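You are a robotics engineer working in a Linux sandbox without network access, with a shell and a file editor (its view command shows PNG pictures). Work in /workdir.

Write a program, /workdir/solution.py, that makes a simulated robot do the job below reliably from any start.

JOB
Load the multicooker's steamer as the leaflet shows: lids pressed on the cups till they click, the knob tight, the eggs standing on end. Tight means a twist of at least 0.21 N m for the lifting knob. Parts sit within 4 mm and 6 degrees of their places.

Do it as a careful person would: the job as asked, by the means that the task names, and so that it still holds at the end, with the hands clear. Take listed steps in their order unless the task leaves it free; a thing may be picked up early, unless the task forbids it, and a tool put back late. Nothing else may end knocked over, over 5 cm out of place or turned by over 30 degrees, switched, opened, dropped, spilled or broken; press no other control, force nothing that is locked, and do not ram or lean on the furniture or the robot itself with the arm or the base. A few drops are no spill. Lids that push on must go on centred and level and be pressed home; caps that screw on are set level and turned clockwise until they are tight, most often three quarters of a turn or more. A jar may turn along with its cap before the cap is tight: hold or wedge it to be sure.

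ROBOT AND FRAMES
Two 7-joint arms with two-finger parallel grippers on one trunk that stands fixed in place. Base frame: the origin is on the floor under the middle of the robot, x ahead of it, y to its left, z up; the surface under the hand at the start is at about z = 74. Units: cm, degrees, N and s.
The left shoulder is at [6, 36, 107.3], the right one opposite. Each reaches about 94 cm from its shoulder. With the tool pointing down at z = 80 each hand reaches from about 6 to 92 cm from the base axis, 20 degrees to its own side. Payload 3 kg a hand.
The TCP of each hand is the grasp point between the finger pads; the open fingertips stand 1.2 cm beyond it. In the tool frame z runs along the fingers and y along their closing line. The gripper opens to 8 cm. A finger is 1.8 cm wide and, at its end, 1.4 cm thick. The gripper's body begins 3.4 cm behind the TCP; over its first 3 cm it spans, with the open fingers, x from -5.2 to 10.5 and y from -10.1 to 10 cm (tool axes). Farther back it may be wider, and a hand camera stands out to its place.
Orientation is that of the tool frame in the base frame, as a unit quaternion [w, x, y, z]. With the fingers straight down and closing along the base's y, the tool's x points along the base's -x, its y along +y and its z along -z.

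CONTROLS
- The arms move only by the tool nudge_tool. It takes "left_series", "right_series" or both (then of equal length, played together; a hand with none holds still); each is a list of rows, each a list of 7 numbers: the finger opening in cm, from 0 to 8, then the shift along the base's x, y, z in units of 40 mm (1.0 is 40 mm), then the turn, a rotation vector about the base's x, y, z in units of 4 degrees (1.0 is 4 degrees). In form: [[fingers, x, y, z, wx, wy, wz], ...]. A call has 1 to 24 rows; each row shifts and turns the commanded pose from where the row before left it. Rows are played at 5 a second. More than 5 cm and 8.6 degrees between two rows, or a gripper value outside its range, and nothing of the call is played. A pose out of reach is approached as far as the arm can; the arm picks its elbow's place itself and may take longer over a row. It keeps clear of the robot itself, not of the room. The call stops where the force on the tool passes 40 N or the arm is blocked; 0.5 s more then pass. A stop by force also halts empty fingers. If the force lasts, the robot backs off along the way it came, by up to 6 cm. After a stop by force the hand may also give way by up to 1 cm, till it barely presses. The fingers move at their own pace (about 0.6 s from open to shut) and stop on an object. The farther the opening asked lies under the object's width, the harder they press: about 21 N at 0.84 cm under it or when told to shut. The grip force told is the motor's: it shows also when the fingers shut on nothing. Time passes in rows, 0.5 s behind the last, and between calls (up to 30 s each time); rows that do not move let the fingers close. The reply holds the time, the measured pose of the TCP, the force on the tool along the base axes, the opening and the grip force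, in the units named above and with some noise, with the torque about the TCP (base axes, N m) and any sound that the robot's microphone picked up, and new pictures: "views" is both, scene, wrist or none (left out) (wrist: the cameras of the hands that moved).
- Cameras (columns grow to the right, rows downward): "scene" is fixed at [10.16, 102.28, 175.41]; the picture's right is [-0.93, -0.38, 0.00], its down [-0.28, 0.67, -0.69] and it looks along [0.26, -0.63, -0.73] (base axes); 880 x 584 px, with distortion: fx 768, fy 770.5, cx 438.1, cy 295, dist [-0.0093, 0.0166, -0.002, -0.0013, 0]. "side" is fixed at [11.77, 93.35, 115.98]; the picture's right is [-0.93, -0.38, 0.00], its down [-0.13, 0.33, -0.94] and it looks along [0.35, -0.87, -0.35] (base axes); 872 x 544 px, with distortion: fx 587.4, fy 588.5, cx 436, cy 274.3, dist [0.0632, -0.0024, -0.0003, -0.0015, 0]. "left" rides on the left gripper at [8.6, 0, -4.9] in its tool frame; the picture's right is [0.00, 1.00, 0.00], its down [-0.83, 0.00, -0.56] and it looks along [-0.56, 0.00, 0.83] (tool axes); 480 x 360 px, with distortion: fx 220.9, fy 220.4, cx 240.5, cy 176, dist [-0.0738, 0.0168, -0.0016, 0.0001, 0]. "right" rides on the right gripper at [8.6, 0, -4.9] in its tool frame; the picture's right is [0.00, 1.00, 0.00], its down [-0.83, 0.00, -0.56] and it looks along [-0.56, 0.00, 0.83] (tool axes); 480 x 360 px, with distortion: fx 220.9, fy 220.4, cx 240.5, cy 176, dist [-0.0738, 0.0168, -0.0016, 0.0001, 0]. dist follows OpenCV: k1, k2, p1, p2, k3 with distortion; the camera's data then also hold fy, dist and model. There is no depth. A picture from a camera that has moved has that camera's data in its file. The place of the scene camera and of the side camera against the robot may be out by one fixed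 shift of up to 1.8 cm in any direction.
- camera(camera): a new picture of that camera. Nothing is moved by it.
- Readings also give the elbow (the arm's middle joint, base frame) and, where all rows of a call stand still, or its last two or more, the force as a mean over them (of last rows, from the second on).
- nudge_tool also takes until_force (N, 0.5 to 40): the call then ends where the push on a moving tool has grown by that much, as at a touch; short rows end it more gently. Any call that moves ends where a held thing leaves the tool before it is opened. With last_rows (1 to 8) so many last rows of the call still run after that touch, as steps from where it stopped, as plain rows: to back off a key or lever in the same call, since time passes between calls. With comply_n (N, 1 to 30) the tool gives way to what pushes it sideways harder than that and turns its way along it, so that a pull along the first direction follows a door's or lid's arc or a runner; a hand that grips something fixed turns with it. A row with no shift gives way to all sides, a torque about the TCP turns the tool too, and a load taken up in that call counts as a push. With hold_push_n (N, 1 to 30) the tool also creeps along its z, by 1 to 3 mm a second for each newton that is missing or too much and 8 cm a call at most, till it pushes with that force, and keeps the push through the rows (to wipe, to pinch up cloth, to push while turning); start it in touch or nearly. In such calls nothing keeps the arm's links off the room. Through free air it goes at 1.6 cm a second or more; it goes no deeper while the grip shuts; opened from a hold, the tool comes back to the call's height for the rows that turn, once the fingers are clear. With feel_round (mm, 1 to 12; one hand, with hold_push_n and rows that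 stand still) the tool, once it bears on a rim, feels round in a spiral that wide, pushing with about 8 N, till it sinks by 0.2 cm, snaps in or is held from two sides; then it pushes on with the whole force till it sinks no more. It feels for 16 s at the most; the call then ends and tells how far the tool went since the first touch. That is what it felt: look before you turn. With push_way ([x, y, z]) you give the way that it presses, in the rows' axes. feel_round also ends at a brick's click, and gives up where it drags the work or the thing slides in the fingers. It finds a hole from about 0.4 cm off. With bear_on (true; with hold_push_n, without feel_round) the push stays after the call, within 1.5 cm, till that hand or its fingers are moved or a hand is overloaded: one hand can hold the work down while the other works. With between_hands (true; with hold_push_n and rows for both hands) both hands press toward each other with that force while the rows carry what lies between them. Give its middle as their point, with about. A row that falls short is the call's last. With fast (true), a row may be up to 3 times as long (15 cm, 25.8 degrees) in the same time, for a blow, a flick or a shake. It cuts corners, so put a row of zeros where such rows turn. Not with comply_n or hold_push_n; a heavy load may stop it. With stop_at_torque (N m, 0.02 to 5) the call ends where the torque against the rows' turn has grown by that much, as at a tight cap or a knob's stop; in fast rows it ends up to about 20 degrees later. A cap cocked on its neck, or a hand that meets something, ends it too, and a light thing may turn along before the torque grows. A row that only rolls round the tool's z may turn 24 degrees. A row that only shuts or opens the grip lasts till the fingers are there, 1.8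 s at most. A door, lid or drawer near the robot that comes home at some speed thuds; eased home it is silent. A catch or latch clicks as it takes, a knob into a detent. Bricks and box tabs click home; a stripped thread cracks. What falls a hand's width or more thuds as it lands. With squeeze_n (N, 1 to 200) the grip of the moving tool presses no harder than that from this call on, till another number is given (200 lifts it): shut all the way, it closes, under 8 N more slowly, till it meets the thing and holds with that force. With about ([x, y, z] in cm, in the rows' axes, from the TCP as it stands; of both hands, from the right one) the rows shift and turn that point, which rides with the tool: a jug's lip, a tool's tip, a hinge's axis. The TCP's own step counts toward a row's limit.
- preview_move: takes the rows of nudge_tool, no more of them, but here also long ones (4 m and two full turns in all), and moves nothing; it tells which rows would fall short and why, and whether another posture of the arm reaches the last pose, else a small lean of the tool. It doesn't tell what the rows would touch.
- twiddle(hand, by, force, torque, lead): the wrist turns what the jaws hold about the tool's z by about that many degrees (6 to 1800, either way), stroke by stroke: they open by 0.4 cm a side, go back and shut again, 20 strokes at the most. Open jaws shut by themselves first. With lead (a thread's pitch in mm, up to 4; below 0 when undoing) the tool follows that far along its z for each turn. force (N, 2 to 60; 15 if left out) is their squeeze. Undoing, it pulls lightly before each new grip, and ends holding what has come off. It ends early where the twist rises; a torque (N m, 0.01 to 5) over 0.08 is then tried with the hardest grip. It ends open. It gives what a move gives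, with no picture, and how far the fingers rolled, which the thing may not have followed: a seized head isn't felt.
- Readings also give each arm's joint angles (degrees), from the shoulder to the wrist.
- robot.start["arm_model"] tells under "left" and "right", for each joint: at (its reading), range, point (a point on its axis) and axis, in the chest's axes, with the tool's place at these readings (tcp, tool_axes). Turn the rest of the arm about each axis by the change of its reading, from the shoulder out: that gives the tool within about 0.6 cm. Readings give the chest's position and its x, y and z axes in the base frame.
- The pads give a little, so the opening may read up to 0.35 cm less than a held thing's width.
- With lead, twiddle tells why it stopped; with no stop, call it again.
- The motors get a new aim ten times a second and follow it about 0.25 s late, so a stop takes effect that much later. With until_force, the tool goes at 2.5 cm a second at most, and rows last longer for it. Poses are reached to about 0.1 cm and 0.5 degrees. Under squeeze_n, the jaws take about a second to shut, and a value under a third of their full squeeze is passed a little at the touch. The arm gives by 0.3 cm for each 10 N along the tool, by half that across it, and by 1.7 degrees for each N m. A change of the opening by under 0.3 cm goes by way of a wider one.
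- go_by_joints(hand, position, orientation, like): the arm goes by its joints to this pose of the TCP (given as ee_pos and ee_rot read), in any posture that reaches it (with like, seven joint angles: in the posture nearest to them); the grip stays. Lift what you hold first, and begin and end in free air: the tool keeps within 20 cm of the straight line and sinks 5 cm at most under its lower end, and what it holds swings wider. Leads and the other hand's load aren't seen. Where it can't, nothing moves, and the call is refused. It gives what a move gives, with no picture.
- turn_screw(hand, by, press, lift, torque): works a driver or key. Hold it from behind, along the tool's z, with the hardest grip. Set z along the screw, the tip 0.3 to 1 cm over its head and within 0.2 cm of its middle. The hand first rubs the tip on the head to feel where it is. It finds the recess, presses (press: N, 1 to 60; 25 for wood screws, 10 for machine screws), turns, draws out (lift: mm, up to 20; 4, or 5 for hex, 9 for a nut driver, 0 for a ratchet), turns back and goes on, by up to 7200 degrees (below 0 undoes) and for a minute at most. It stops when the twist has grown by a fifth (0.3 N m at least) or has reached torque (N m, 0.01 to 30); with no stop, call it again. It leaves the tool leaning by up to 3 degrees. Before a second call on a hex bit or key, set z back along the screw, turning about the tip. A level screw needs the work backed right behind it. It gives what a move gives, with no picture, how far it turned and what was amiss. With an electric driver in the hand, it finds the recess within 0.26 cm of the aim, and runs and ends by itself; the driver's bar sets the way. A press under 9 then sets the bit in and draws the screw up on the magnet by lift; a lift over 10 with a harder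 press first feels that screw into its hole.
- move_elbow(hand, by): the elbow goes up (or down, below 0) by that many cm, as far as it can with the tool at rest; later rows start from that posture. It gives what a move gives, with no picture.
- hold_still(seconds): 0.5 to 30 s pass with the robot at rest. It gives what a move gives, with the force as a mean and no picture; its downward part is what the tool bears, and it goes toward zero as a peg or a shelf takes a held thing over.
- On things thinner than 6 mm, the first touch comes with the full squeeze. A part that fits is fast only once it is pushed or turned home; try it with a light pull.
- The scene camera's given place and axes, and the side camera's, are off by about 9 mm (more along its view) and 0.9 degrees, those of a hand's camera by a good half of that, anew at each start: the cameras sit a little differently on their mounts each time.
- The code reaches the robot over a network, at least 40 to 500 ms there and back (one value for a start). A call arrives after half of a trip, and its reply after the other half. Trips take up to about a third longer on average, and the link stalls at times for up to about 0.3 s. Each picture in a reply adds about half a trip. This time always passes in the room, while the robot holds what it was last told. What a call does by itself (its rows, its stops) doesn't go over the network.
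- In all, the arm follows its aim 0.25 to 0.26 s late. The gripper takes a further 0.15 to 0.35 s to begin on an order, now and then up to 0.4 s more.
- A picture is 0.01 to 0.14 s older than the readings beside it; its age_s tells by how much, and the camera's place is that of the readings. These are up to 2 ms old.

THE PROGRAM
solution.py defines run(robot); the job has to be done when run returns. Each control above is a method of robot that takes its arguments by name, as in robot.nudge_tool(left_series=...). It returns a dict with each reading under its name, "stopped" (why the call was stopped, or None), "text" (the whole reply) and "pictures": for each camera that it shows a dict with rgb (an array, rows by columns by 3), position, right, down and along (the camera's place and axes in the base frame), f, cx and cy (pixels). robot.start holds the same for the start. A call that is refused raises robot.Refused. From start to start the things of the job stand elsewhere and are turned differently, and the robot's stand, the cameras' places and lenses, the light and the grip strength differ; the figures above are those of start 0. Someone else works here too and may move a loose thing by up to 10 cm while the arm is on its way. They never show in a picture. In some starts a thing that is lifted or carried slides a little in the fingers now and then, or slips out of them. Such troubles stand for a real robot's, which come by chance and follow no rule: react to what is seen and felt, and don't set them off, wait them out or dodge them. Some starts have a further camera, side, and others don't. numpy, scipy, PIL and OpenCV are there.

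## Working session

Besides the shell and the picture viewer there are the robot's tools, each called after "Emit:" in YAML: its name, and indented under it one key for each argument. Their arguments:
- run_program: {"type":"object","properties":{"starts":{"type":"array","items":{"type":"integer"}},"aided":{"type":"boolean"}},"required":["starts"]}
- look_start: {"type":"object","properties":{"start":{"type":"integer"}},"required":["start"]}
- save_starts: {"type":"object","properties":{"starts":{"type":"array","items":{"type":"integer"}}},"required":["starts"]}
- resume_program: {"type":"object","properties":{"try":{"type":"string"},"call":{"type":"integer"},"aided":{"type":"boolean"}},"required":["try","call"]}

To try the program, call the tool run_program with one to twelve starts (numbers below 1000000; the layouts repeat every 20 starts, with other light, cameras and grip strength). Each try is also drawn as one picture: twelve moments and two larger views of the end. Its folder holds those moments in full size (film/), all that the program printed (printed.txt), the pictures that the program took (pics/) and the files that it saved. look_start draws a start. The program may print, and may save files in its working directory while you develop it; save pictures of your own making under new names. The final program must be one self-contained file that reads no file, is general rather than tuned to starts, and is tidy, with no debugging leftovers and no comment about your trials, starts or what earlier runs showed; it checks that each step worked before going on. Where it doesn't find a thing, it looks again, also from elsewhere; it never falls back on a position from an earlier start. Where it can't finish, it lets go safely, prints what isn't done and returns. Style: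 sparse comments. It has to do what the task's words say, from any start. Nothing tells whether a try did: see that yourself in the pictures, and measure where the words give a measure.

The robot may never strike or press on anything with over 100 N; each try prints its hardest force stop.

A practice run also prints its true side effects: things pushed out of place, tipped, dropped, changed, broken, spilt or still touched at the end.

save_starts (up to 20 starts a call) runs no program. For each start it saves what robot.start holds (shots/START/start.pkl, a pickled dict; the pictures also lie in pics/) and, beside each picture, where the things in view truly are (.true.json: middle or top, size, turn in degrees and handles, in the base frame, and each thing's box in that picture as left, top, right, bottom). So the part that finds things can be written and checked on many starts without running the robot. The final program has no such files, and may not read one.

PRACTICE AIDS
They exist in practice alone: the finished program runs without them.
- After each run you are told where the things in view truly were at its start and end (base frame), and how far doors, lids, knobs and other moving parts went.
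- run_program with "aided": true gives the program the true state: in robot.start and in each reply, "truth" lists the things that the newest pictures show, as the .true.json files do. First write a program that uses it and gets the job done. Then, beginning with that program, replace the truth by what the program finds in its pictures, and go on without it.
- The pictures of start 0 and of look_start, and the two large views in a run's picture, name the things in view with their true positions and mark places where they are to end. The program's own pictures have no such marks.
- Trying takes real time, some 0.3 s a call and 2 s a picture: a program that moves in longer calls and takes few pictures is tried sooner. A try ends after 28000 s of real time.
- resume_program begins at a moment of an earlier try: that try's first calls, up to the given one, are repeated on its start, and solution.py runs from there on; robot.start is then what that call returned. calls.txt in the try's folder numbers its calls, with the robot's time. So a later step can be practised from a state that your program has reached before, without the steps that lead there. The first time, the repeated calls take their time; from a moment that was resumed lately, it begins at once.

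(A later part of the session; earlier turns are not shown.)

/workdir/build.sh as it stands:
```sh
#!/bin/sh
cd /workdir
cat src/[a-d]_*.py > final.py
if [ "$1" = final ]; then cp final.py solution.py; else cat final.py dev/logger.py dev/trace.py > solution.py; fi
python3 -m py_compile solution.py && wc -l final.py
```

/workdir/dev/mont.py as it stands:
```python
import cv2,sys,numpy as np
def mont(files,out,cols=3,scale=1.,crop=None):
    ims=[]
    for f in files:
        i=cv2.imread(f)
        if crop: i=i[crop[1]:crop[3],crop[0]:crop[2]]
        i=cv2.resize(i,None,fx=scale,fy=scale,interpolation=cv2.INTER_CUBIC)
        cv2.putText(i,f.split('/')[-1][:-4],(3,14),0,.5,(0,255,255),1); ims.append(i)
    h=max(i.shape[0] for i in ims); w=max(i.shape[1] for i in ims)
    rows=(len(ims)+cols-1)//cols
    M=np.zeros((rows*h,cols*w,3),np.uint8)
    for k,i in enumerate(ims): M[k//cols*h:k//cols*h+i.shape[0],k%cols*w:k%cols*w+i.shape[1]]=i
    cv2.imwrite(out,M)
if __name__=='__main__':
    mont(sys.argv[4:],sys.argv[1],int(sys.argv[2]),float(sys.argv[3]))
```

```bash
cd /workdir; cat src/c_motion.py; ./build.sh final; awk 'length>120' solution.py | wc -l; python3 -m pyflakes solution.py 2>&1 | head; nproc
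```

```text
# ---------------------------------------------------------------- moving

class Mishap(Exception):
    """A step went wrong and may be tried again."""


def pose(p, R):
    return Thing('tool', p, R)


def raised(at, height):
    return Thing(at.kind, at.p + UP * height, at.R, at.load)


def backed(at, distance):
    """A tool pose drawn back upward, square to the fingers' closing line."""
    return pose(at.p + distance * unit(UP - at.R[:, 1] * at.R[2, 1]), at.R)


def angle_between(a, b):
    return norm(turn_of(a.R @ b.R.T))


def block(xs, ys, behind):
    points = grid(*[np.linspace(a, b, 2 + int(b - a)) for a, b in (xs, ys, behind)])
    shell = ((points == points.min(0)) | (points == points.max(0)))[:, :2].any(1) | (points[:, 2] == behind[0])
    return np.unique(points[shell], axis=0) * [1, 1, -1]


HOUSING = np.vstack([block((-2.9, 2.9), (-10.1, 10.1), (3.4, 3.4)),
                     *[block((-3.1, 3.1), (-10.3, 10.3), (behind, behind))[::2] for behind in (5.6, 7.8, 10)],
                     block((-5.3, -2.7), (-1.6, 1.6), (4.5, 8.3)), block((7.3, 10.7), (-1.7, 1.7), (4.9, 7.5)),
                     *[polar(5.5, np.arange(0, 360, 20), -behind) for behind in (11, 14, 18, 22)]])


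@cache
def bare_gripper(gap):
    fingers = [grid(np.array([-1, 0, 1]) * np.interp(h, [.5, 2.3], [.9, 1.1]),
                    np.outer([-1, 1], gap / 2 + np.array([0, .5, 1]) * np.interp(h, [.5, 2.3], [1.4, 2.6])), [-h])
               for h in np.linspace(-1.25, 3, 8)]
    return np.vstack(fingers + [HOUSING])


def gripper(gap, held=None):
    """Points on the surface of the hand and of what it holds, in the tool frame."""
    return np.vstack([bare_gripper(round(gap, 1))] + ([held.skin()] if held else []))


def columns_near(points, columns):
    nearest = np.clip(columns[:, :2], points[:, :2].min(0), points[:, :2].max(0))
    return columns[np.abs(columns[:, :2] - nearest).max(1) < columns[:, 2] + 3]


def offsets_to(points, columns):
    """Each point's distance from each column's wall, and its height over the column's top."""
    return cdist(points[:, :2], columns[:, :2]) - columns[:, 2], points[:, 2:] - columns[:, 3]


def clearances(points, columns):
    """The points' distance, up to 3, from each obstacle. columns: x, y, radius, top and the obstacle's number."""
    gaps, near = np.full(int(columns[-1, 4]) + 1, 3.), columns_near(points, columns)
    aside, above = offsets_to(points[points[:, 2] < near[:, 3].max(initial=0) + 3], near)
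    i, j = np.nonzero((aside < 3) & (above < 3))
    np.minimum.at(gaps, near[j, 4].astype(int), np.hypot(np.maximum(aside[i, j], 0), np.maximum(above[i, j], 0)))
    return gaps


class Hand:
    def __init__(self, robot, side):
        self.robot, self.side, self.sign = robot, side, 1 if side == 'left' else -1
        self.shoulder = np.array([6., 36. * self.sign, 107.3])
        self.opening, self.sounds = 8., ''
        self.held = self.dropped = None
        self.mount, self.wood = np.zeros(6), np.zeros(3, np.float32)
        self.read(robot.start)

    def read(self, reply):
        w, x, y, z = reply[self.side + '_ee_rot']
        self.at = pose(reply[self.side + '_ee_pos'], Rotation.from_quat([x, y, z, w]).as_matrix())
        self.gap, self.joints, self.reply = reply[self.side + '_finger_gap'], reply[self.side + '_joint angles'], reply
        self.sounds += str(reply.get('heard') or '')

    def call(self, control, **arguments):
        """Returns why the call was stopped, if it was."""
        try:
            self.read(getattr(self.robot, control)(**arguments))
        except self.robot.Refused as refusal:
            raise Mishap('a move was refused (%s)' % refusal)
        stop = self.reply['stopped'] or ''
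        if self.held and ('left the tool' in stop or self.gap < GRIPS[self.held.kind].width * .6):
            self.lose()
        return stop

    def lose(self):
        self.dropped, self.held = self.load(), None
        raise Mishap('the %s slipped out of the fingers' % self.dropped.kind)

    def load(self):
        return self.at.carrying(self.held)

    def heading(self, at):
        """The tool's yaw, counted so that the wrist's stop is never crossed."""
        middle = bearing(at.p - self.shoulder) - 45 * self.sign
        return middle + wrap(yaw_of(at.R) - middle)

    def strain(self, at):
        """How awkward a pose is for the arm; infinite out of reach."""
        inward = at.local(self.shoulder) * [1, 1, 0]
        wrist = at.world(8.8 * unit(inward) - 20.7 * UP) - self.shoulder
        span, twist = norm(wrist), (self.heading(at) - bearing(at.p - self.shoulder)) * self.sign
        if not (19.5 < span < 71 and -190 < twist < 100):
            return np.inf
        droop = np.arccos((span ** 2 + 39.3 ** 2 - 32.7 ** 2) / (2 * 39.3 * span)) - np.arcsin(wrist[2] / span)
        ahead, aside, up = at.R[:, 2] @ spin(bearing(wrist)) @ turn([0, np.degrees(droop) + 12, 0])
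        bend = bearing([ahead, -up])
        # With the tool nearly in line with the forearm, a small lean to the side flips the wrist.
        flip = max(12 - bend, 0) * min(1.5 * abs(aside), .25) + max(-bend, 0) / 15
        across = max(-self.sign * at.p[1], 0)
        return (max(span - 66, 27 - span, 0) / 3) ** 2 + ((twist + 10) / 90) ** 2 + (across / 20) ** 3 + flip ** 2

    @property
    def wound_up(self):
        return abs(self.joints[2]) > 65 or abs(self.joints[4]) > 75

    def between(self, a, b, fractions):
        """Poses on the way from a to b; the way bends round the shoulder."""
        first, last = self.heading(a), self.heading(b)
        lean = spin(-first) @ a.R
        change = turn_of(spin(-last) @ b.R @ lean.T)
        nearest = min(norm((a.p - self.shoulder)[:2]), norm((b.p - self.shoulder)[:2]), 34)
        poses = []
        for t in fractions:
            p = a.p + t * (b.p - a.p)
            out = (p - self.shoulder) * [1, 1, 0]
            poses.append(pose(p + unit(out) * max(nearest - norm(out), 0),
                              spin(first + t * (last - first)) @ turn(t * change) @ lean))
        return poses

    def eased(self, a, b):
        t = np.linspace(0, 1, 21)
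        rows = np.array(self.rows(self.between(a, b, t), a))
        shifts, turns = np.linalg.norm(rows[:, 1:4], axis=1), np.linalg.norm(rows[:, 4:], axis=1)
        time = np.cumsum(np.maximum(shifts / (.45 if self.held else 1), turns / 1.85))
        s = np.linspace(0, 1, 3 + int(1.5 * time[-1]))[1:]
        return self.between(a, b, np.interp(s * s * (3 - 2 * s) * time[-1], time, t)) if time[-1] > .005 else []

    def rows(self, poses, start=None):
        return [[float(x) for x in (self.opening, *(b.p - a.p) / 4, *turn_of(b.R @ a.R.T) / 4)]
                for a, b in zip([start or self.at] + poses, poses)]

    def follow(self, poses, **options):
        """Plays the poses, one a row; tells whether it got through without a stop."""
        rows = self.rows(poses)
        return not any(self.call('nudge_tool', **{self.side + '_series': rows[k:k + 24]}, **options)
                       for k in range(0, len(rows), 24))

    def rest(self, rows, **options):
        self.follow([self.at] * rows, **options)

    def look(self):
        self.rest(1, views='wrist')
        return View(self.reply, self.side, self.mount, self.wood)

    def move(self, *stops):
        poses = [p for a, b in zip((self.at,) + stops, stops) for p in self.eased(a, b)]
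        if poses and not self.follow(poses + [stops[-1]]):
            raise Mishap('the %s arm was stopped on its way' % self.side)

    def settle(self, target, within):
        """Corrects the pose, but not against resistance."""
        for _ in range(4):
            if norm((target.p - self.at.p) * [1, 1, .5]) < within and angle_between(target, self.at) < 8 * within:
                break
            if not self.follow(self.eased(self.at, target) + [target], until_force=8):
                break

    def reaches(self, *stops):
        fractions = np.linspace(0, 1, 1 + 24 // len(stops))[1:]
        poses = [p for a, b in zip((self.at,) + stops, stops) for p in self.between(a, b, fractions)]
        try:
            return 'fall short' not in self.robot.preview_move(**{self.side + '_series': self.rows(poses)})['text']
        except self.robot.Refused:
            return True

    def unwind(self):
        """Returns to a plain posture, with the tool where it is."""
        azimuth = bearing(self.at.p - self.shoulder)
        self.call('go_by_joints', hand=self.side, position=self.reply[self.side + '_ee_pos'],
                  orientation=self.reply[self.side + '_ee_rot'],
                  like=[self.sign * -azimuth, -30, 0, 155, 0, 55, self.sign * (self.heading(self.at) - azimuth)])

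    def creep(self, target, force, step):
        """Goes straight to target until the push grows by force; tells whether it got there."""
        count = 1 + int(norm(target.p - self.at.p) / step + angle_between(target, self.at) / 4)
        return self.follow(self.between(self.at, target, np.arange(1, count + 1) / count), until_force=force)

    def lower(self, target, force, step, enough=.15):
        """Creeps down to target, past mere grazes; tells how far over it the tool ends."""
        for attempt in range(5):
            before = self.at.p[2]
            arrived = self.creep(target, force, step)
            if arrived or self.at.p[2] - target.p[2] < enough or (attempt and before - self.at.p[2] < .15):
                break
            step = min(step, .15)
        return self.at.p[2] - target.p[2]

    def nestle(self, floor):
        """Pushes down lightly and gives way sideways, till the held part has centred itself."""
        for attempt in range(4):
            before = self.at.p[2]
            self.rest(8, hold_push_n=4, comply_n=1, push_way=[0, 0, -1])
            if before - self.at.p[2] < .1 or self.at.p[2] < floor:
                break

    def feel_round(self):
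        self.rest(3, hold_push_n=8, feel_round=3, push_way=[0, 0, -1])

    def set_fingers(self, opening, squeeze=200):
        self.opening = opening
        self.rest(2, squeeze_n=squeeze)

    def turning(self, angle, step):
        """Poses that turn the tool clockwise where it is."""
        return [pose(self.at.p, spin(-a) @ self.at.R) for a in range(step, angle + 1, step)]

    def screw(self, start, torque):
        """Turns a screw cap up to the torque, then takes the open hand back to start's heading."""
        any(self.call('twiddle', hand=self.side, by=1080, force=15, lead=1, torque=torque) for _ in range(3))
        self.opening = max(self.gap, 4.8)
        self.rest(1)
        rough = self.sign * (self.joints[6] - self.joints[0] - self.joints[2])
        back = self.heading(start) - rough - wrap(yaw_of(self.at.R) - rough)
        self.follow([pose(self.at.p, spin(a) @ self.at.R) for a in np.linspace(0, back, 2 + int(abs(back) / 8))])
1697 final.py
0
python3.13: No module named pyflakes
2
```

```bash
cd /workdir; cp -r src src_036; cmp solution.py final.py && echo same
```

```text
same
```

Emit:
run_program:
  starts: [160,161,162,163,164,165,166,167,168,169,170,171]

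```text
start 160: the program ran to its end; ended at 1225 s after 475 calls; force stops 0; side effects: none; picture: runs/036_start160/film.png
truly, at the start (base frame, cm): steamer base middle [49.8, 4.0, 79.7], turned -41.0 degrees; pudding cup middle [29.7, 19.4, 76.1], turned 39.0 degrees; pudding cup middle [35.5, 52.2, 76.1], turned -6.0 degrees; pudding cup middle [32.2, 40.8, 76.1], turned 28.0 degrees; pudding cup middle [37.2, 30.2, 76.1], turned -125.0 degrees; spacer sleeve middle [54.5, 47.0, 77.4], turned 78.0 degrees; egg rack middle [52.5, 33.6, 75.0], turned -91.0 degrees; brown egg middle [45.6, -18.7, 77.5], turned -91.0 degrees; brown egg middle [45.5, -25.5, 77.5], turned -91.0 degrees; brown egg middle [45.4, -32.3, 77.5], turned -91.0 degrees; brown egg middle [52.4, -18.8, 77.5], turned -91.0 degrees; brown egg middle [52.3, -25.6, 77.5], turned -91.0 degrees; brown egg middle [52.2, -32.4, 77.5], turned -91.0 degrees; cup lid middle [26.5, -12.5, 75.1], turned -19.0 degrees; cup lid middle [28.9, -22.5, 75.1], turned -120.0 degrees; cup lid middle [29.5, 4.5, 75.1], turned 147.0 degrees
truly, at the end (base frame, cm): steamer base middle [49.8, 4.0, 79.7], turned -41.0 degrees; pudding cup middle [55.3, 4.3, 76.5], turned -13.0 degrees; pudding cup middle [49.5, 9.6, 76.5], turned -77.0 degrees; pudding cup middle [44.2, 3.7, 76.5], turned -103.0 degrees; pudding cup middle [50.1, -1.5, 76.5], turned 133.0 degrees; spacer sleeve middle [49.8, 4.0, 79.0], turned 36.0 degrees; egg rack middle [49.8, 4.1, 83.4], turned -101.0 degrees; brown egg middle [51.0, 10.1, 84.2], turned -72.0 degrees; brown egg middle [45.2, 8.1, 84.2], turned -12.0 degrees; brown egg middle [44.0, 2.0, 84.2], turned 88.0 degrees; brown egg middle [55.7, 6.1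, 84.2], turned -82.0 degrees; brown egg middle [54.5, 0.0, 84.2], turned 168.0 degrees; brown egg middle [48.6, -2.0, 84.2], turned -52.0 degrees; cup lid middle [50.1, -1.5, 79.2], turned 0.0 degrees; cup lid middle [44.2, 3.7, 79.2], turned -71.0 degrees; cup lid middle [55.3, 4.3, 79.2], turned 115.0 degrees
Trying again: the fingers met something over the cup.
The steamer is loaded.

start 161: the program ran to its end; ended at 1321 s after 461 calls; force stops 0; side effects: none; picture: runs/036_start161/film.png
truly, at the start (base frame, cm): steamer base middle [51.7, 8.8, 79.7], turned -85.0 degrees; pudding cup middle [35.8, 18.8, 76.1], turned 156.0 degrees; pudding cup middle [35.7, 53.8, 76.1], turned 92.0 degrees; pudding cup middle [35.6, 35.6, 76.1], turned 29.0 degrees; pudding cup middle [37.7, 44.7, 76.1], turned -102.0 degrees; spacer sleeve middle [25.9, 34.1, 77.4], turned -28.0 degrees; egg rack middle [55.4, 35.5, 75.0], turned 139.0 degrees; brown egg middle [52.2, -7.8, 77.5], turned -102.0 degrees; brown egg middle [50.9, -14.5, 77.5], turned -102.0 degrees; brown egg middle [49.5, -21.1, 77.5], turned -102.0 degrees; brown egg middle [58.9, -9.2, 77.5], turned -102.0 degrees; brown egg middle [57.5, -15.9, 77.5], turned -102.0 degrees; brown egg middle [56.2, -22.5, 77.5], turned -102.0 degrees; cup lid middle [29.9, -6.7, 75.1], turned -103.0 degrees; cup lid middle [29.3, -18.4, 75.1], turned -109.0 degrees; cup lid middle [33.6, 5.7, 75.1], turned 4.0 degrees
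truly, at the end (base frame, cm): steamer base middle [57.0, 6.1, 79.7], turned -85.0 degrees; pudding cup middle [61.3, 2.4, 76.5], turned 142.0 degrees; pudding cup middle [52.7, 9.6, 76.5], turned 67.0 degrees; pudding cup middle [53.4, 1.8, 76.5], turned -47.0 degrees; pudding cup middle [60.6, 10.3, 76.5], turned 113.0 degrees; spacer sleeve middle [57.1, 6.0, 79.0], turned -54.0 degrees; egg rack middle [57.0, 6.1, 83.4], turned 95.0 degrees; brown egg middle [51.4, 8.7, 84.2], turned -136.0 degrees; brown egg middle [56.4, 12.3, 84.2], turned -46.0 degrees; brown egg middle [57.6, -0.1, 84.2], turned -56.0 degrees; brown egg middle [62.6, 3.5, 84.2], turned -96.0 degrees; brown egg middle [62.0, 9.7, 84.2], turned -86.0 degrees; brown egg middle [52.0, 2.5, 84.2], turned -96.0 degrees; cup lid middle [60.6, 10.3, 79.2], turned -128.0 degrees; cup lid middle [52.7, 9.6, 79.2], turned -35.0 degrees; cup lid middle [61.3, 2.4, 79.2], turned 48.0 degrees
The steamer is loaded.

start 162: the program ran to its end; ended at 1314 s after 448 calls; force stops 0; side effects: none; picture: runs/036_start162/film.png
truly, at the start (base frame, cm): steamer base middle [49.6, 5.9, 79.7], turned -90.0 degrees; pudding cup middle [40.8, 47.6, 76.1], turned 49.0 degrees; pudding cup middle [31.9, 32.6, 76.1], turned 89.0 degrees; pudding cup middle [33.5, 7.9, 76.1], turned 120.0 degrees; pudding cup middle [33.0, 20.3, 76.1], turned -86.0 degrees; spacer sleeve middle [52.0, 19.3, 77.4], turned 33.0 degrees; egg rack middle [57.5, 38.9, 75.0], turned 81.0 degrees; brown egg middle [52.9, -17.7, 77.5], turned -59.0 degrees; brown egg middle [56.3, -23.5, 77.5], turned -59.0 degrees; brown egg middle [59.8, -29.4, 77.5], turned -59.0 degrees; brown egg middle [58.7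, -14.2, 77.5], turned -59.0 degrees; brown egg middle [62.2, -20.1, 77.5], turned -59.0 degrees; brown egg middle [65.7, -25.9, 77.5], turned -59.0 degrees; cup lid middle [29.3, -3.8, 75.1], turned -139.0 degrees; cup lid middle [32.3, -16.2, 75.1], turned -72.0 degrees; cup lid middle [40.7, -9.5, 75.1], turned 0.0 degrees
truly, at the end (base frame, cm): steamer base middle [49.5, 6.0, 79.7], turned -90.0 degrees; pudding cup middle [45.5, 9.9, 76.5], turned 29.0 degrees; pudding cup middle [45.5, 2.2, 76.5], turned 9.0 degrees; pudding cup middle [53.4, 9.9, 76.5], turned 130.0 degrees; pudding cup middle [53.4, 2.1, 76.5], turned -128.0 degrees; spacer sleeve middle [49.5, 6.0, 79.0], turned 22.0 degrees; egg rack middle [49.4, 6.0, 83.4], turned 30.0 degrees; brown egg middle [49.4, 12.2, 84.2], turned 81.0 degrees; brown egg middle [44.1, 9.1, 84.2], turned -39.0 degrees; brown egg middle [49.4, -0.2, 84.2], turned -19.0 degrees; brown egg middle [54.8, 9.1, 84.2], turned -69.0 degrees; brown egg middle [54.8, 2.9, 84.2], turned 171.0 degrees; brown egg middle [44.1, 2.9, 84.2], turned -49.0 degrees; cup lid middle [53.4, 2.1, 79.2], turned -139.0 degrees; cup lid middle [45.5, 2.2, 79.2], turned -112.0 degrees; cup lid middle [53.4, 9.9, 79.2], turned 20.0 degrees
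The steamer is loaded.

start 163: the program ran to its end; ended at 1345 s after 453 calls; force stops 0; side effects: none; picture: runs/036_start163/film.png
truly, at the start (base frame, cm): steamer base middle [47.0, 11.1, 79.7], turned 89.0 degrees; pudding cup middle [29.6, 19.1, 76.1], turned -41.0 degrees; pudding cup middle [29.8, 43.7, 76.1], turned 132.0 degrees; pudding cup middle [46.3, 27.9, 76.1], turned 156.0 degrees; pudding cup middle [32.6, 34.8, 76.1], turned -65.0 degrees; spacer sleeve middle [41.0, 44.9, 77.4], turned -139.0 degrees; egg rack middle [61.3, 39.2, 75.0], turned 175.0 degrees; brown egg middle [48.8, -5.2, 77.5], turned -90.0 degrees; brown egg middle [48.9, -12.0, 77.5], turned -90.0 degrees; brown egg middle [49.0, -18.8, 77.5], turned -90.0 degrees; brown egg middle [55.6, -5.2, 77.5], turned -90.0 degrees; brown egg middle [55.7, -12.0, 77.5], turned -90.0 degrees; brown egg middle [55.8, -18.8, 77.5], turned -90.0 degrees; cup lid middle [34.7, -6.8, 75.1], turned 90.0 degrees; cup lid middle [26.7, -14.9, 75.1], turned -103.0 degrees; cup lid middle [31.0, 3.1, 75.1], turned -2.0 degrees
truly, at the end (base frame, cm): steamer base middle [47.0, 11.1, 79.7], turned 89.0 degrees; pudding cup middle [50.8, 7.0, 76.5], turned -23.0 degrees; pudding cup middle [42.9, 7.2, 76.5], turned 21.0 degrees; pudding cup middle [51.0, 15.0, 76.5], turned -166.0 degrees; pudding cup middle [43.1, 15.1, 76.5], turned -25.0 degrees; spacer sleeve middle [47.0, 11.2, 79.0], turned -180.0 degrees; egg rack middle [47.0, 11.1, 83.4], turned 148.0 degrees; brown egg middle [52.4, 14.1, 84.2], turned -161.0 degrees; brown egg middle [47.1, 17.3, 84.2], turned -10.0 degrees; brown egg middle [52.2, 7.9, 84.2], turned -141.0 degrees; brown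 egg middle [41.5, 8.2, 84.2], turned 139.0 degrees; brown egg middle [46.8, 4.9, 84.2], turned -170.0 degrees; brown egg middle [41.7, 14.4, 84.2], turned -140.0 degrees; cup lid middle [50.8, 7.0, 79.2], turned 118.0 degrees; cup lid middle [42.9, 7.2, 79.2], turned -134.0 degrees; cup lid middle [51.0, 15.0, 79.2], turned -3.0 degrees
Trying again: the cup is not between the fingers.
The steamer is loaded.

start 164: the program ran to its end; ended at 1257 s after 453 calls; force stops 0; side effects: none; picture: runs/036_start164/film.png
truly, at the start (base frame, cm): steamer base middle [62.6, 9.9, 79.7], turned -155.0 degrees; pudding cup middle [35.7, 17.1, 76.1], turned -151.0 degrees; pudding cup middle [48.8, 29.1, 76.1], turned -145.0 degrees; pudding cup middle [45.2, 17.8, 76.1], turned 61.0 degrees; pudding cup middle [45.0, 48.3, 76.1], turned -118.0 degrees; spacer sleeve middle [42.9, 6.5, 77.4], turned 79.0 degrees; egg rack middle [72.1, 41.1, 75.0], turned 30.0 degrees; brown egg middle [60.2, -11.8, 77.5], turned -82.0 degrees; brown egg middle [61.2, -18.5, 77.5], turned -82.0 degrees; brown egg middle [62.1, -25.3, 77.5], turned -82.0 degrees; brown egg middle [66.9, -10.9, 77.5], turned -82.0 degrees; brown egg middle [67.9, -17.6, 77.5], turned -82.0 degrees; brown egg middle [47.6, -40.3, 76.8], turned -110.0 degrees; cup lid middle [39.3, -13.0, 75.1], turned -101.0 degrees; cup lid middle [38.8, -23.5, 75.1], turned -114.0 degrees; cup lid middle [50.1, -11.0, 75.1], turned 55.0 degrees
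truly, at the end (base frame, cm): steamer base middle [62.6, 9.8, 79.7], turned -155.0 degrees; pudding cup middle [60.6, 4.6, 76.5], turned 178.0 degrees; pudding cup middle [64.6, 15.1, 76.5], turned 160.0 degrees; pudding cup middle [67.8, 8.0, 76.5], turned 76.0 degrees; pudding cup middle [57.3, 11.8, 76.5], turned 176.0 degrees; spacer sleeve middle [62.6, 9.8, 79.0], turned 74.0 degrees; egg rack middle [62.6, 9.8, 83.4], turned 25.0 degrees; brown egg middle [68.2, 12.4, 84.2], turned -47.0 degrees; brown egg middle [57.5, 13.4, 84.2], turned -37.0 degrees; brown egg middle [62.1, 3.6, 84.2], turned -47.0 degrees; brown egg middle [63.1, 16.0, 84.2], turned -97.0 degrees; brown egg middle [67.7, 6.3, 84.2], turned -167.0 degrees; brown egg middle [57.0, 7.2, 84.2], turned -85.0 degrees; cup lid middle [64.6, 15.1, 79.2], turned -105.0 degrees; cup lid middle [57.3, 11.8, 79.2], turned -130.0 degrees; cup lid middle [67.8, 8.0, 79.2], turned 50.0 degrees
Trying again: the cup is not between the fingers.
The steamer is loaded.

start 165: the program ran to its end; ended at 1490 s after 507 calls; force stops 0; side effects: none; picture: runs/036_start165/film.png
truly, at the start (base frame, cm): steamer base middle [48.5, 4.7, 79.7], turned -91.0 degrees; pudding cup middle [36.0, 30.1, 76.1], turned 168.0 degrees; pudding cup middle [28.0, 39.1, 76.1], turned 100.0 degrees; pudding cup middle [28.4, 12.9, 76.1], turned 49.0 degrees; pudding cup middle [29.5, 51.4, 76.1], turned -142.0 degrees; spacer sleeve middle [27.1, 27.0, 77.4], turned 93.0 degrees; egg rack middle [51.9, 41.6, 75.0], turned 104.0 degrees; brown egg middle [53.7, -11.5, 77.5], turned -91.0 degrees; brown egg middle [53.5, -18.3, 77.5], turned -91.0 degrees; brown egg middle [53.4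, -25.1, 77.5], turned -91.0 degrees; brown egg middle [60.5, -11.6, 77.5], turned -91.0 degrees; brown egg middle [60.3, -18.4, 77.5], turned -91.0 degrees; brown egg middle [57.4, -36.4, 76.8], turned 58.0 degrees; cup lid middle [28.5, -3.1, 75.1], turned -99.0 degrees; cup lid middle [28.9, -20.6, 75.1], turned 95.0 degrees; cup lid middle [33.4, -11.6, 75.1], turned -75.0 degrees
truly, at the end (base frame, cm): steamer base middle [41.5, 2.4, 79.7], turned -91.0 degrees; pudding cup middle [45.3, -1.6, 76.5], turned 97.0 degrees; pudding cup middle [37.5, -1.5, 76.5], turned -46.0 degrees; pudding cup middle [45.5, 6.2, 76.5], turned 28.0 degrees; pudding cup middle [37.6, 6.4, 76.5], turned -72.0 degrees; spacer sleeve middle [41.5, 2.4, 79.0], turned 64.0 degrees; egg rack middle [41.5, 2.4, 83.4], turned 28.0 degrees; brown egg middle [41.6, 8.6, 84.2], turned -62.0 degrees; brown egg middle [46.7, -0.9, 84.2], turned -103.0 degrees; brown egg middle [41.3, -3.8, 84.2], turned -42.0 degrees; brown egg middle [46.9, 5.3, 84.2], turned -72.0 degrees; brown egg middle [36.2, 5.6, 84.2], turned -103.0 degrees; brown egg middle [36.0, -0.6, 84.2], turned 90.0 degrees; cup lid middle [45.5, 6.2, 79.2], turned -70.0 degrees; cup lid middle [37.5, -1.5, 79.2], turned 63.0 degrees; cup lid middle [45.3, -1.6, 79.2], turned -76.0 degrees
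The steamer is loaded.

start 166: the program ran to its end; ended at 1277 s after 450 calls; force stops 0; side effects: none; picture: runs/036_start166/film.png
truly, at the start (base frame, cm): steamer base middle [60.2, 15.6, 79.7], turned -129.0 degrees; pudding cup middle [45.6, 33.3, 76.1], turned -94.0 degrees; pudding cup middle [37.2, 27.4, 76.1], turned 76.0 degrees; pudding cup middle [41.8, 14.9, 76.1], turned 55.0 degrees; pudding cup middle [37.3, 49.8, 76.1], turned -88.0 degrees; spacer sleeve middle [48.2, 44.9, 77.4], turned -113.0 degrees; egg rack middle [62.7, 44.9, 75.0], turned 13.0 degrees; brown egg middle [57.9, -9.2, 77.5], turned -90.0 degrees; brown egg middle [57.9, -16.0, 77.5], turned -90.0 degrees; brown egg middle [57.9, -22.8, 77.5], turned -90.0 degrees; brown egg middle [64.7, -9.2, 77.5], turned -90.0 degrees; brown egg middle [64.7, -16.0, 77.5], turned -90.0 degrees; brown egg middle [76.8, -26.2, 76.8], turned -111.0 degrees; cup lid middle [48.2, -6.4, 75.1], turned -110.0 degrees; cup lid middle [38.0, -11.8, 75.1], turned -63.0 degrees; cup lid middle [34.9, -1.6, 75.1], turned -102.0 degrees
truly, at the end (base frame, cm): steamer base middle [60.2, 15.6, 79.7], turned -129.0 degrees; pudding cup middle [60.7, 10.1, 76.5], turned 147.0 degrees; pudding cup middle [59.5, 21.2, 76.5], turned 57.0 degrees; pudding cup middle [65.7, 16.2, 76.5], turned 76.0 degrees; pudding cup middle [54.5, 15.0, 76.5], turned -127.0 degrees; spacer sleeve middle [60.2, 15.7, 79.0], turned -152.0 degrees; egg rack middle [60.2, 15.7, 83.4], turned -9.0 degrees; brown egg middle [64.1, 20.5, 84.2], turned -19.0 degrees; brown egg middle [66.3, 14.7, 84.2], turned -78.0 degrees; brown egg middle [56.3, 10.8, 84.2], turned -59.0 degrees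; brown egg middle [57.9, 21.4, 84.2], turned -50.0 degrees; brown egg middle [54.0, 16.6, 84.2], turned -78.0 degrees; brown egg middle [62.4, 9.9, 84.2], turned -50.0 degrees; cup lid middle [65.7, 16.2, 79.2], turned -79.0 degrees; cup lid middle [59.5, 21.2, 79.2], turned -42.0 degrees; cup lid middle [60.7, 10.1, 79.2], turned -101.0 degrees
The steamer is loaded.

start 167: the program ran to its end; ended at 1191 s after 471 calls; force stops 0; side effects: none; picture: runs/036_start167/film.png
truly, at the start (base frame, cm): steamer base middle [57.6, 18.2, 79.7], turned 175.0 degrees; pudding cup middle [33.0, 37.3, 76.1], turned 94.0 degrees; pudding cup middle [34.3, 47.0, 76.1], turned -176.0 degrees; pudding cup middle [32.8, 12.4, 76.1], turned -115.0 degrees; pudding cup middle [42.1, 15.5, 76.1], turned 131.0 degrees; spacer sleeve middle [39.2, 34.9, 77.4], turned 110.0 degrees; egg rack middle [55.3, 44.1, 75.0], turned -113.0 degrees; brown egg middle [51.4, -14.5, 77.5], turned -70.0 degrees; brown egg middle [53.7, -20.9, 77.5], turned -70.0 degrees; brown egg middle [56.1, -27.2, 77.5], turned -70.0 degrees; brown egg middle [57.8, -12.1, 77.5], turned -70.0 degrees; brown egg middle [60.1, -18.5, 77.5], turned -70.0 degrees; brown egg middle [62.5, -24.9, 77.5], turned -70.0 degrees; cup lid middle [30.0, -7.1, 75.1], turned -54.0 degrees; cup lid middle [31.9, -19.2, 75.1], turned -69.0 degrees; cup lid middle [39.1, 3.5, 75.1], turned 128.0 degrees
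truly, at the end (base frame, cm): steamer base middle [57.5, 18.2, 79.7], turned 174.0 degrees; pudding cup middle [53.2, 14.7, 76.5], turned -12.0 degrees; pudding cup middle [53.9, 22.6, 76.5], turned 148.0 degrees; pudding cup middle [61.0, 13.8, 76.5], turned -140.0 degrees; pudding cup middle [61.8, 21.7, 76.5], turned 169.0 degrees; spacer sleeve middle [57.5, 18.2, 79.0], turned 104.0 degrees; egg rack middle [57.5, 18.2, 83.4], turned -125.0 degrees; brown egg middle [55.0, 23.8, 84.2], turned -45.0 degrees; brown egg middle [63.7, 17.6, 84.2], turned -75.0 degrees; brown egg middle [54.0, 13.1, 84.2], turned -35.0 degrees; brown egg middle [61.1, 23.2, 84.2], turned 75.0 degrees; brown egg middle [51.3, 18.7, 84.2], turned 15.0 degrees; brown egg middle [60.1, 12.5, 84.2], turned -11.0 degrees; cup lid middle [61.0, 13.8, 79.2], turned -9.0 degrees; cup lid middle [53.2, 14.7, 79.2], turned -115.0 degrees; cup lid middle [61.8, 21.7, 79.2], turned -162.0 degrees
Trying again: the cup slipped out of the fingers.
Trying again: the lid is not between the fingers.
The steamer is loaded.

start 168: the program ran to its end; ended at 1313 s after 461 calls; force stops 0; side effects: none; picture: runs/036_start168/film.png
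truly, at the start (base frame, cm): steamer base middle [54.7, 2.8, 79.7], turned 0.0 degrees; pudding cup middle [38.6, -4.6, 76.1], turned 162.0 degrees; pudding cup middle [30.7, 26.0, 76.1], turned -43.0 degrees; pudding cup middle [34.6, 35.1, 76.1], turned 94.0 degrees; pudding cup middle [41.0, 19.8, 76.1], turned 148.0 degrees; spacer sleeve middle [45.5, 48.3, 77.4], turned 124.0 degrees; egg rack middle [59.2, 33.2, 75.0], turned -159.0 degrees; brown egg middle [54.9, -13.4, 77.5], turned -116.0 degrees; brown egg middle [51.9, -19.5, 77.5], turned -116.0 degrees; brown egg middle [48.9, -25.6, 77.5], turned -116.0 degrees; brown egg middle [61.0, -16.4, 77.5], turned -116.0 degrees; brown egg middle [58.0, -22.5, 77.5], turned -116.0 degrees; brown egg middle [47.7, -38.3, 76.8], turned -11.0 degrees; cup lid middle [29.2, -5.3, 75.1], turned 172.0 degrees; cup lid middle [28.9, -23.9, 75.1], turned -127.0 degrees; cup lid middle [34.6, -13.7, 75.1], turned -78.0 degrees
truly, at the end (base frame, cm): steamer base middle [54.7, 2.7, 79.7], turned 0.0 degrees; pudding cup middle [58.6, -1.3, 76.5], turned 162.0 degrees; pudding cup middle [50.6, -1.3, 76.5], turned -113.0 degrees; pudding cup middle [50.7, 6.7, 76.5], turned -165.0 degrees; pudding cup middle [58.7, 6.6, 76.5], turned 78.0 degrees; spacer sleeve middle [54.7, 2.7, 79.0], turned 74.0 degrees; egg rack middle [54.7, 2.7, 83.4], turned 180.0 degrees; brown egg middle [57.8, 8.1, 84.2], turned 164.0 degrees; brown egg middle [51.6, 8.1, 84.2], turned 14.0 degrees; brown egg middle [57.8, -2.7, 84.2], turned -46.0 degrees; brown egg middle [48.5, 2.7, 84.2], turned -135.0 degrees; brown egg middle [60.9, 2.7, 84.2], turned 174.0 degrees; brown egg middle [51.6, -2.6, 84.2], turned 50.0 degrees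; cup lid middle [58.7, 6.6, 79.2], turned -177.0 degrees; cup lid middle [50.7, 6.7, 79.2], turned -56.0 degrees; cup lid middle [58.6, -1.3, 79.2], turned -39.0 degrees
The steamer is loaded.

start 169: the program ran to its end; ended at 1352 s after 551 calls; force stops 0; side effects: none; picture: runs/036_start169/film.png
truly, at the start (base frame, cm): steamer base middle [54.9, 0.0, 79.7], turned 78.0 degrees; pudding cup middle [38.1, 5.4, 76.1], turned 17.0 degrees; pudding cup middle [26.0, 21.6, 76.1], turned 93.0 degrees; pudding cup middle [34.2, 17.7, 76.1], turned -64.0 degrees; pudding cup middle [40.6, 41.8, 76.1], turned 81.0 degrees; spacer sleeve middle [29.7, 6.5, 77.4], turned -24.0 degrees; egg rack middle [52.6, 25.7, 75.0], turned 102.0 degrees; brown egg middle [53.2, -17.0, 77.5], turned -103.0 degrees; brown egg middle [51.7, -23.6, 77.5], turned -103.0 degrees; brown egg middle [50.1, -30.2, 77.5], turned -103.0 degrees; brown egg middle [59.9, -18.6, 77.5], turned -103.0 degrees; brown egg middle [58.3, -25.2, 77.5], turned -103.0 degrees; brown egg middle [44.4, -40.6, 76.8], turned -94.0 degrees; cup lid middle [36.0, -17.8, 75.1], turned -77.0 degrees; cup lid middle [27.4, -23.2, 75.1], turned -120.0 degrees; cup lid middle [31.8, -5.6, 75.1], turned -19.0 degrees
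truly, at the end (base frame, cm): steamer base middle [54.9, 0.0, 79.7], turned 78.0 degrees; pudding cup middle [59.6, 3.0, 76.5], turned 6.0 degrees; pudding cup middle [50.2, -3.2, 76.5], turned 81.0 degrees; pudding cup middle [58.0, -4.8, 76.5], turned -101.0 degrees; pudding cup middle [51.8, 4.6, 76.5], turned 59.0 degrees; spacer sleeve middle [54.9, 0.0, 79.0], turned -6.0 degrees; egg rack middle [54.9, -0.1, 83.4], turned 78.0 degrees; brown egg middle [60.8, 1.9, 84.2], turned -175.0 degrees; brown egg middle [50.3, 4.1, 84.2], turned -165.0 degrees; brown egg middle [53.6, -6.1, 84.2], turned -65.0 degrees; brown egg middle [56.2, 6.0, 84.2], turned -56.0 degrees; brown egg middle [59.5, -4.2, 84.2], turned -175.0 degrees; brown egg middle [49.0, -2.0, 84.2], turned -79.0 degrees; cup lid middle [58.0, -4.8, 79.2], turned -28.0 degrees; cup lid middle [50.2, -3.2, 79.2], turned -163.0 degrees; cup lid middle [59.6, 3.0, 79.2], turned -21.0 degrees
Trying again: the cup slipped out of the fingers.
Trying again: the cup slipped out of the fingers.
The steamer is loaded.

start 170: the program ran to its end; ended at 1216 s after 485 calls; force stops 0; side effects: none; picture: runs/036_start170/film.png
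truly, at the start (base frame, cm): steamer base middle [70.9, 12.7, 79.7], turned 17.0 degrees; pudding cup middle [42.5, 11.5, 76.1], turned 168.0 degrees; pudding cup middle [53.1, 47.6, 76.1], turned 140.0 degrees; pudding cup middle [47.3, 21.2, 76.1], turned -90.0 degrees; pudding cup middle [43.1, 32.1, 76.1], turned -179.0 degrees; spacer sleeve middle [52.6, 39.4, 77.4], turned -174.0 degrees; egg rack middle [77.5, 36.8, 75.0], turned 86.0 degrees; brown egg middle [66.3, -12.4, 77.5], turned -100.0 degrees; brown egg middle [65.1, -19.1, 77.5], turned -100.0 degrees; brown egg middle [63.9, -25.8, 77.5], turned -100.0 degrees; brown egg middle [73.0, -13.6, 77.5], turned -100.0 degrees; brown egg middle [71.8, -20.3, 77.5], turned -100.0 degrees; brown egg middle [65.5, -43.2, 76.2], turned -78.0 degrees; cup lid middle [41.3, -1.7, 75.1], turned 50.0 degrees; cup lid middle [42.8, -12.8, 75.1], turned -75.0 degrees; cup lid middle [50.8, -3.3, 75.1], turned 135.0 degrees
truly, at the end (base frame, cm): steamer base middle [70.9, 12.7, 79.7], turned 17.0 degrees; pudding cup middle [73.4, 17.6, 76.5], turned 126.0 degrees; pudding cup middle [65.9, 15.4, 76.5], turned 97.0 degrees; pudding cup middle [75.8, 10.1, 76.5], turned -62.0 degrees; pudding cup middle [68.3, 7.8, 76.5], turned 79.0 degrees; spacer sleeve middle [70.9, 12.7, 79.0], turned 164.0 degrees; egg rack middle [70.9, 12.7, 83.4], turned 77.0 degrees; brown egg middle [76.8, 14.6, 84.2], turned -63.0 degrees; brown egg middle [72.2, 18.8, 84.2], turned -123.0 degrees; brown egg middle [69.5, 6.7, 84.2], turned -73.0 degrees; brown egg middle [75.4, 8.5, 84.2], turned 47.0 degrees; brown egg middle [66.3, 16.9, 84.2], turned -103.0 degrees; brown egg middle [64.9, 10.9, 84.2], turned -110.0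 degrees; cup lid middle [73.4, 17.6, 79.2], turned 148.0 degrees; cup lid middle [68.3, 7.8, 79.2], turned -107.0 degrees; cup lid middle [75.8, 10.1, 79.2], turned 142.0 degrees
The steamer is loaded.

start 171: the program ran to its end; ended at 1153 s after 428 calls; force stops 0; side effects: none; picture: runs/036_start171/film.png
truly, at the start (base frame, cm): steamer base middle [52.1, 5.5, 79.7], turned 142.0 degrees; pudding cup middle [24.7, 18.3, 76.1], turned 74.0 degrees; pudding cup middle [28.0, 34.7, 76.1], turned 17.0 degrees; pudding cup middle [32.9, 13.4, 76.1], turned 10.0 degrees; pudding cup middle [35.9, 51.7, 76.1], turned 21.0 degrees; spacer sleeve middle [45.6, 42.2, 77.4], turned -76.0 degrees; egg rack middle [63.1, 31.3, 75.0], turned 12.0 degrees; brown egg middle [47.9, -14.2, 77.5], turned -90.0 degrees; brown egg middle [47.9, -21.0, 77.5], turned -90.0 degrees; brown egg middle [47.9, -27.8, 77.5], turned -90.0 degrees; brown egg middle [54.7, -14.2, 77.5], turned -90.0 degrees; brown egg middle [54.7, -21.0, 77.5], turned -90.0 degrees; brown egg middle [44.6, -34.6, 76.8], turned 167.0 degrees; cup lid middle [36.9, -13.0, 75.1], turned -97.0 degrees; cup lid middle [27.0, -20.0, 75.1], turned -69.0 degrees; cup lid middle [34.2, 5.2, 75.1], turned -110.0 degrees
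truly, at the end (base frame, cm): steamer base middle [52.0, 5.5, 79.7], turned 142.0 degrees; pudding cup middle [52.7, 0.0, 76.5], turned 56.0 degrees; pudding cup middle [46.4, 4.8, 76.5], turned -101.0 degrees; pudding cup middle [57.5, 6.2, 76.5], turned 42.0 degrees; pudding cup middle [51.4, 11.0, 76.5], turned -47.0 degrees; spacer sleeve middle [52.0, 5.5, 79.0], turned -114.0 degrees; egg rack middle [52.0, 5.5, 83.4], turned -38.0 degrees; brown egg middle [52.8, 11.6, 84.2], turned -67.0 degrees; brown egg middle [47.1, 9.3, 84.2], turned 12.0 degrees; brown egg middle [51.2, -0.6, 84.2], turned -47.0 degrees; brown egg middle [57.7, 7.9, 84.2], turned -87.0 degrees; brown egg middle [56.9, 1.7, 84.2], turned -2.0 degrees; brown egg middle [46.3, 3.2, 84.2], turned 126.0 degrees; cup lid middle [52.7, 0.0, 79.2], turned -105.0 degrees; cup lid middle [46.4, 4.8, 79.2], turned -17.0 degrees; cup lid middle [57.5, 6.2, 79.2], turned -79.0 degrees
The steamer is loaded.
```

```bash
cd /workdir; ls runs/036_start161; ls runs/036_start161/film; cat dev/final_state.py; sed -n 1,12p runs/036_start161/calls.txt | cut -c1-220
```

```text
calls.txt
film
film.png
pics
printed.txt
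solution.py
00_0s.png
01_47s.png
02_80s.png
03_136s.png
04_196s.png
05_279s.png
06_389s.png
07_545s.png
08_838s.png
09_983s.png
10_1152s.png
11_1321s.png
import sys,pickle,numpy as np
sys.path.insert(0,'/workdir')
exec(open('dev/full.py').read())
for run in sys.argv[1:]:
    L=pickle.load(open('runs/%s/log.pkl'%run,'rb'))
    last={}
    for i,(n,kw,o,tag) in enumerate(L):
        T=o.get('truth') or []
        if len(T)>=14: last=(i,T)
    i,T=last
    print(run,i,len(L),[(t['name'].split()[-1],t['tilt']) for t in T])
1 3.1 s nudge_tool
2 7.3 s nudge_tool
3 10.7 s nudge_tool
4 14.6 s nudge_tool
5 26.5 s nudge_tool
6 26.8 s preview_move
7 31.5 s nudge_tool
8 32.5 s nudge_tool
9 33.0 s preview_move
10 36.5 s nudge_tool
11 37.5 s nudge_tool
12 38.0 s preview_move
```

View /workdir/runs/036_start161/film.png

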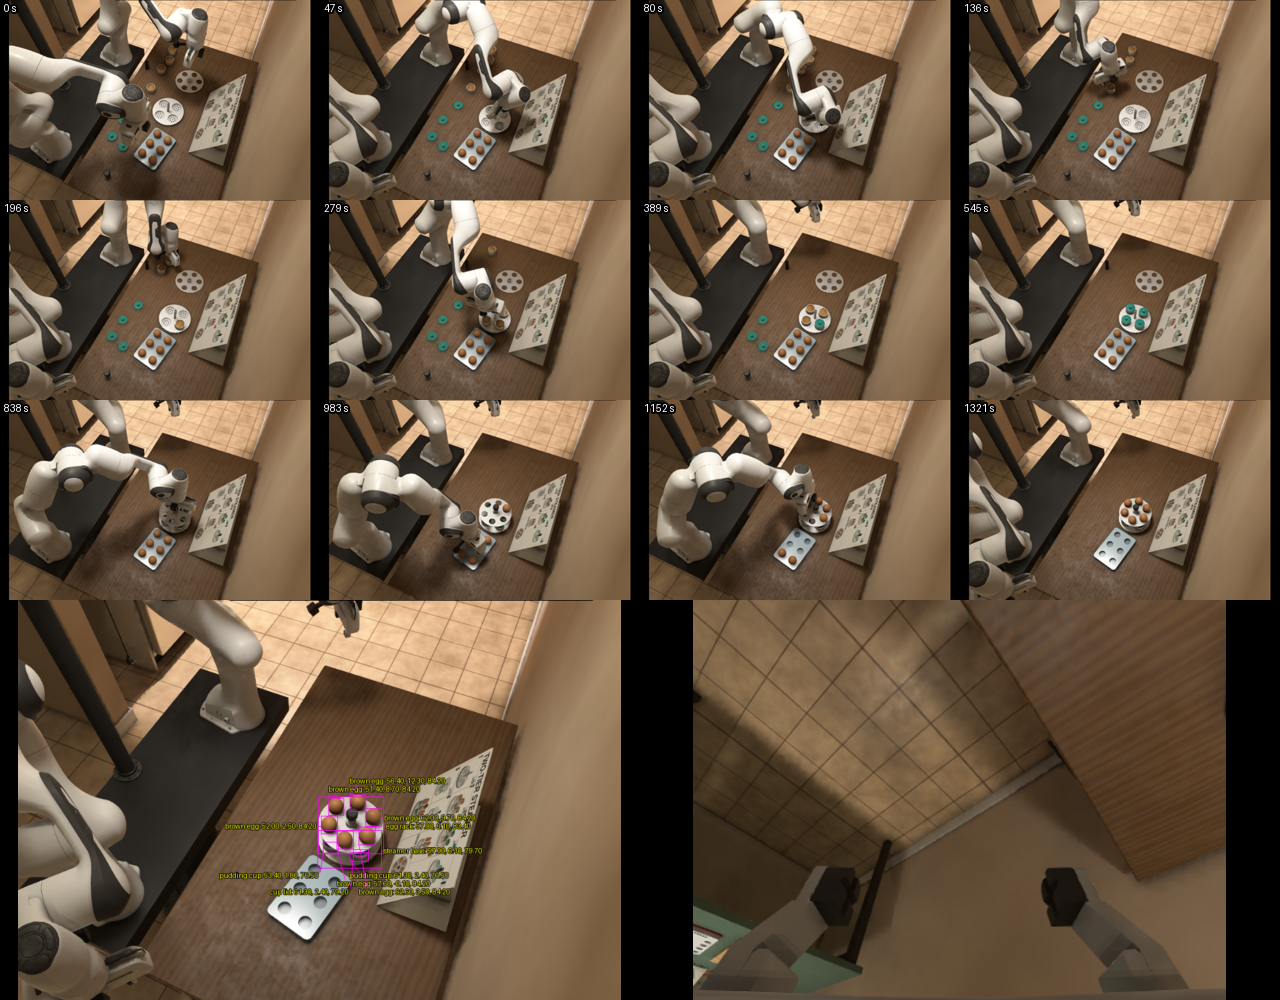

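```bash
cd /workdir; for s in $(seq 160 171); do ls runs/036_start$s/pics/*.png | tail -1; done > /tmp/l.txt; cat /tmp/l.txt | head -3; python3 dev/mont.py view/m036.png 4 0.8 $(cat /tmp/l.txt); ls runs/036_start160/pics | tail -4; ls runs/036_start160/pics | wc -l; grep -c twiddle runs/036_start*/calls.txt
```

```text
runs/036_start160/pics/526_right.png
runs/036_start161/pics/514_right.png
runs/036_start162/pics/503_right.png
523_right.json
523_right.png
526_right.json
526_right.png
210
runs/036_start160/calls.txt:3
runs/036_start161/calls.txt:3
runs/036_start162/calls.txt:3
runs/036_start163/calls.txt:3
runs/036_start164/calls.txt:3
runs/036_start165/calls.txt:3
runs/036_start166/calls.txt:3
runs/036_start167/calls.txt:3
runs/036_start168/calls.txt:3
runs/036_start169/calls.txt:3
runs/036_start170/calls.txt:3
runs/036_start171/calls.txt:3
```

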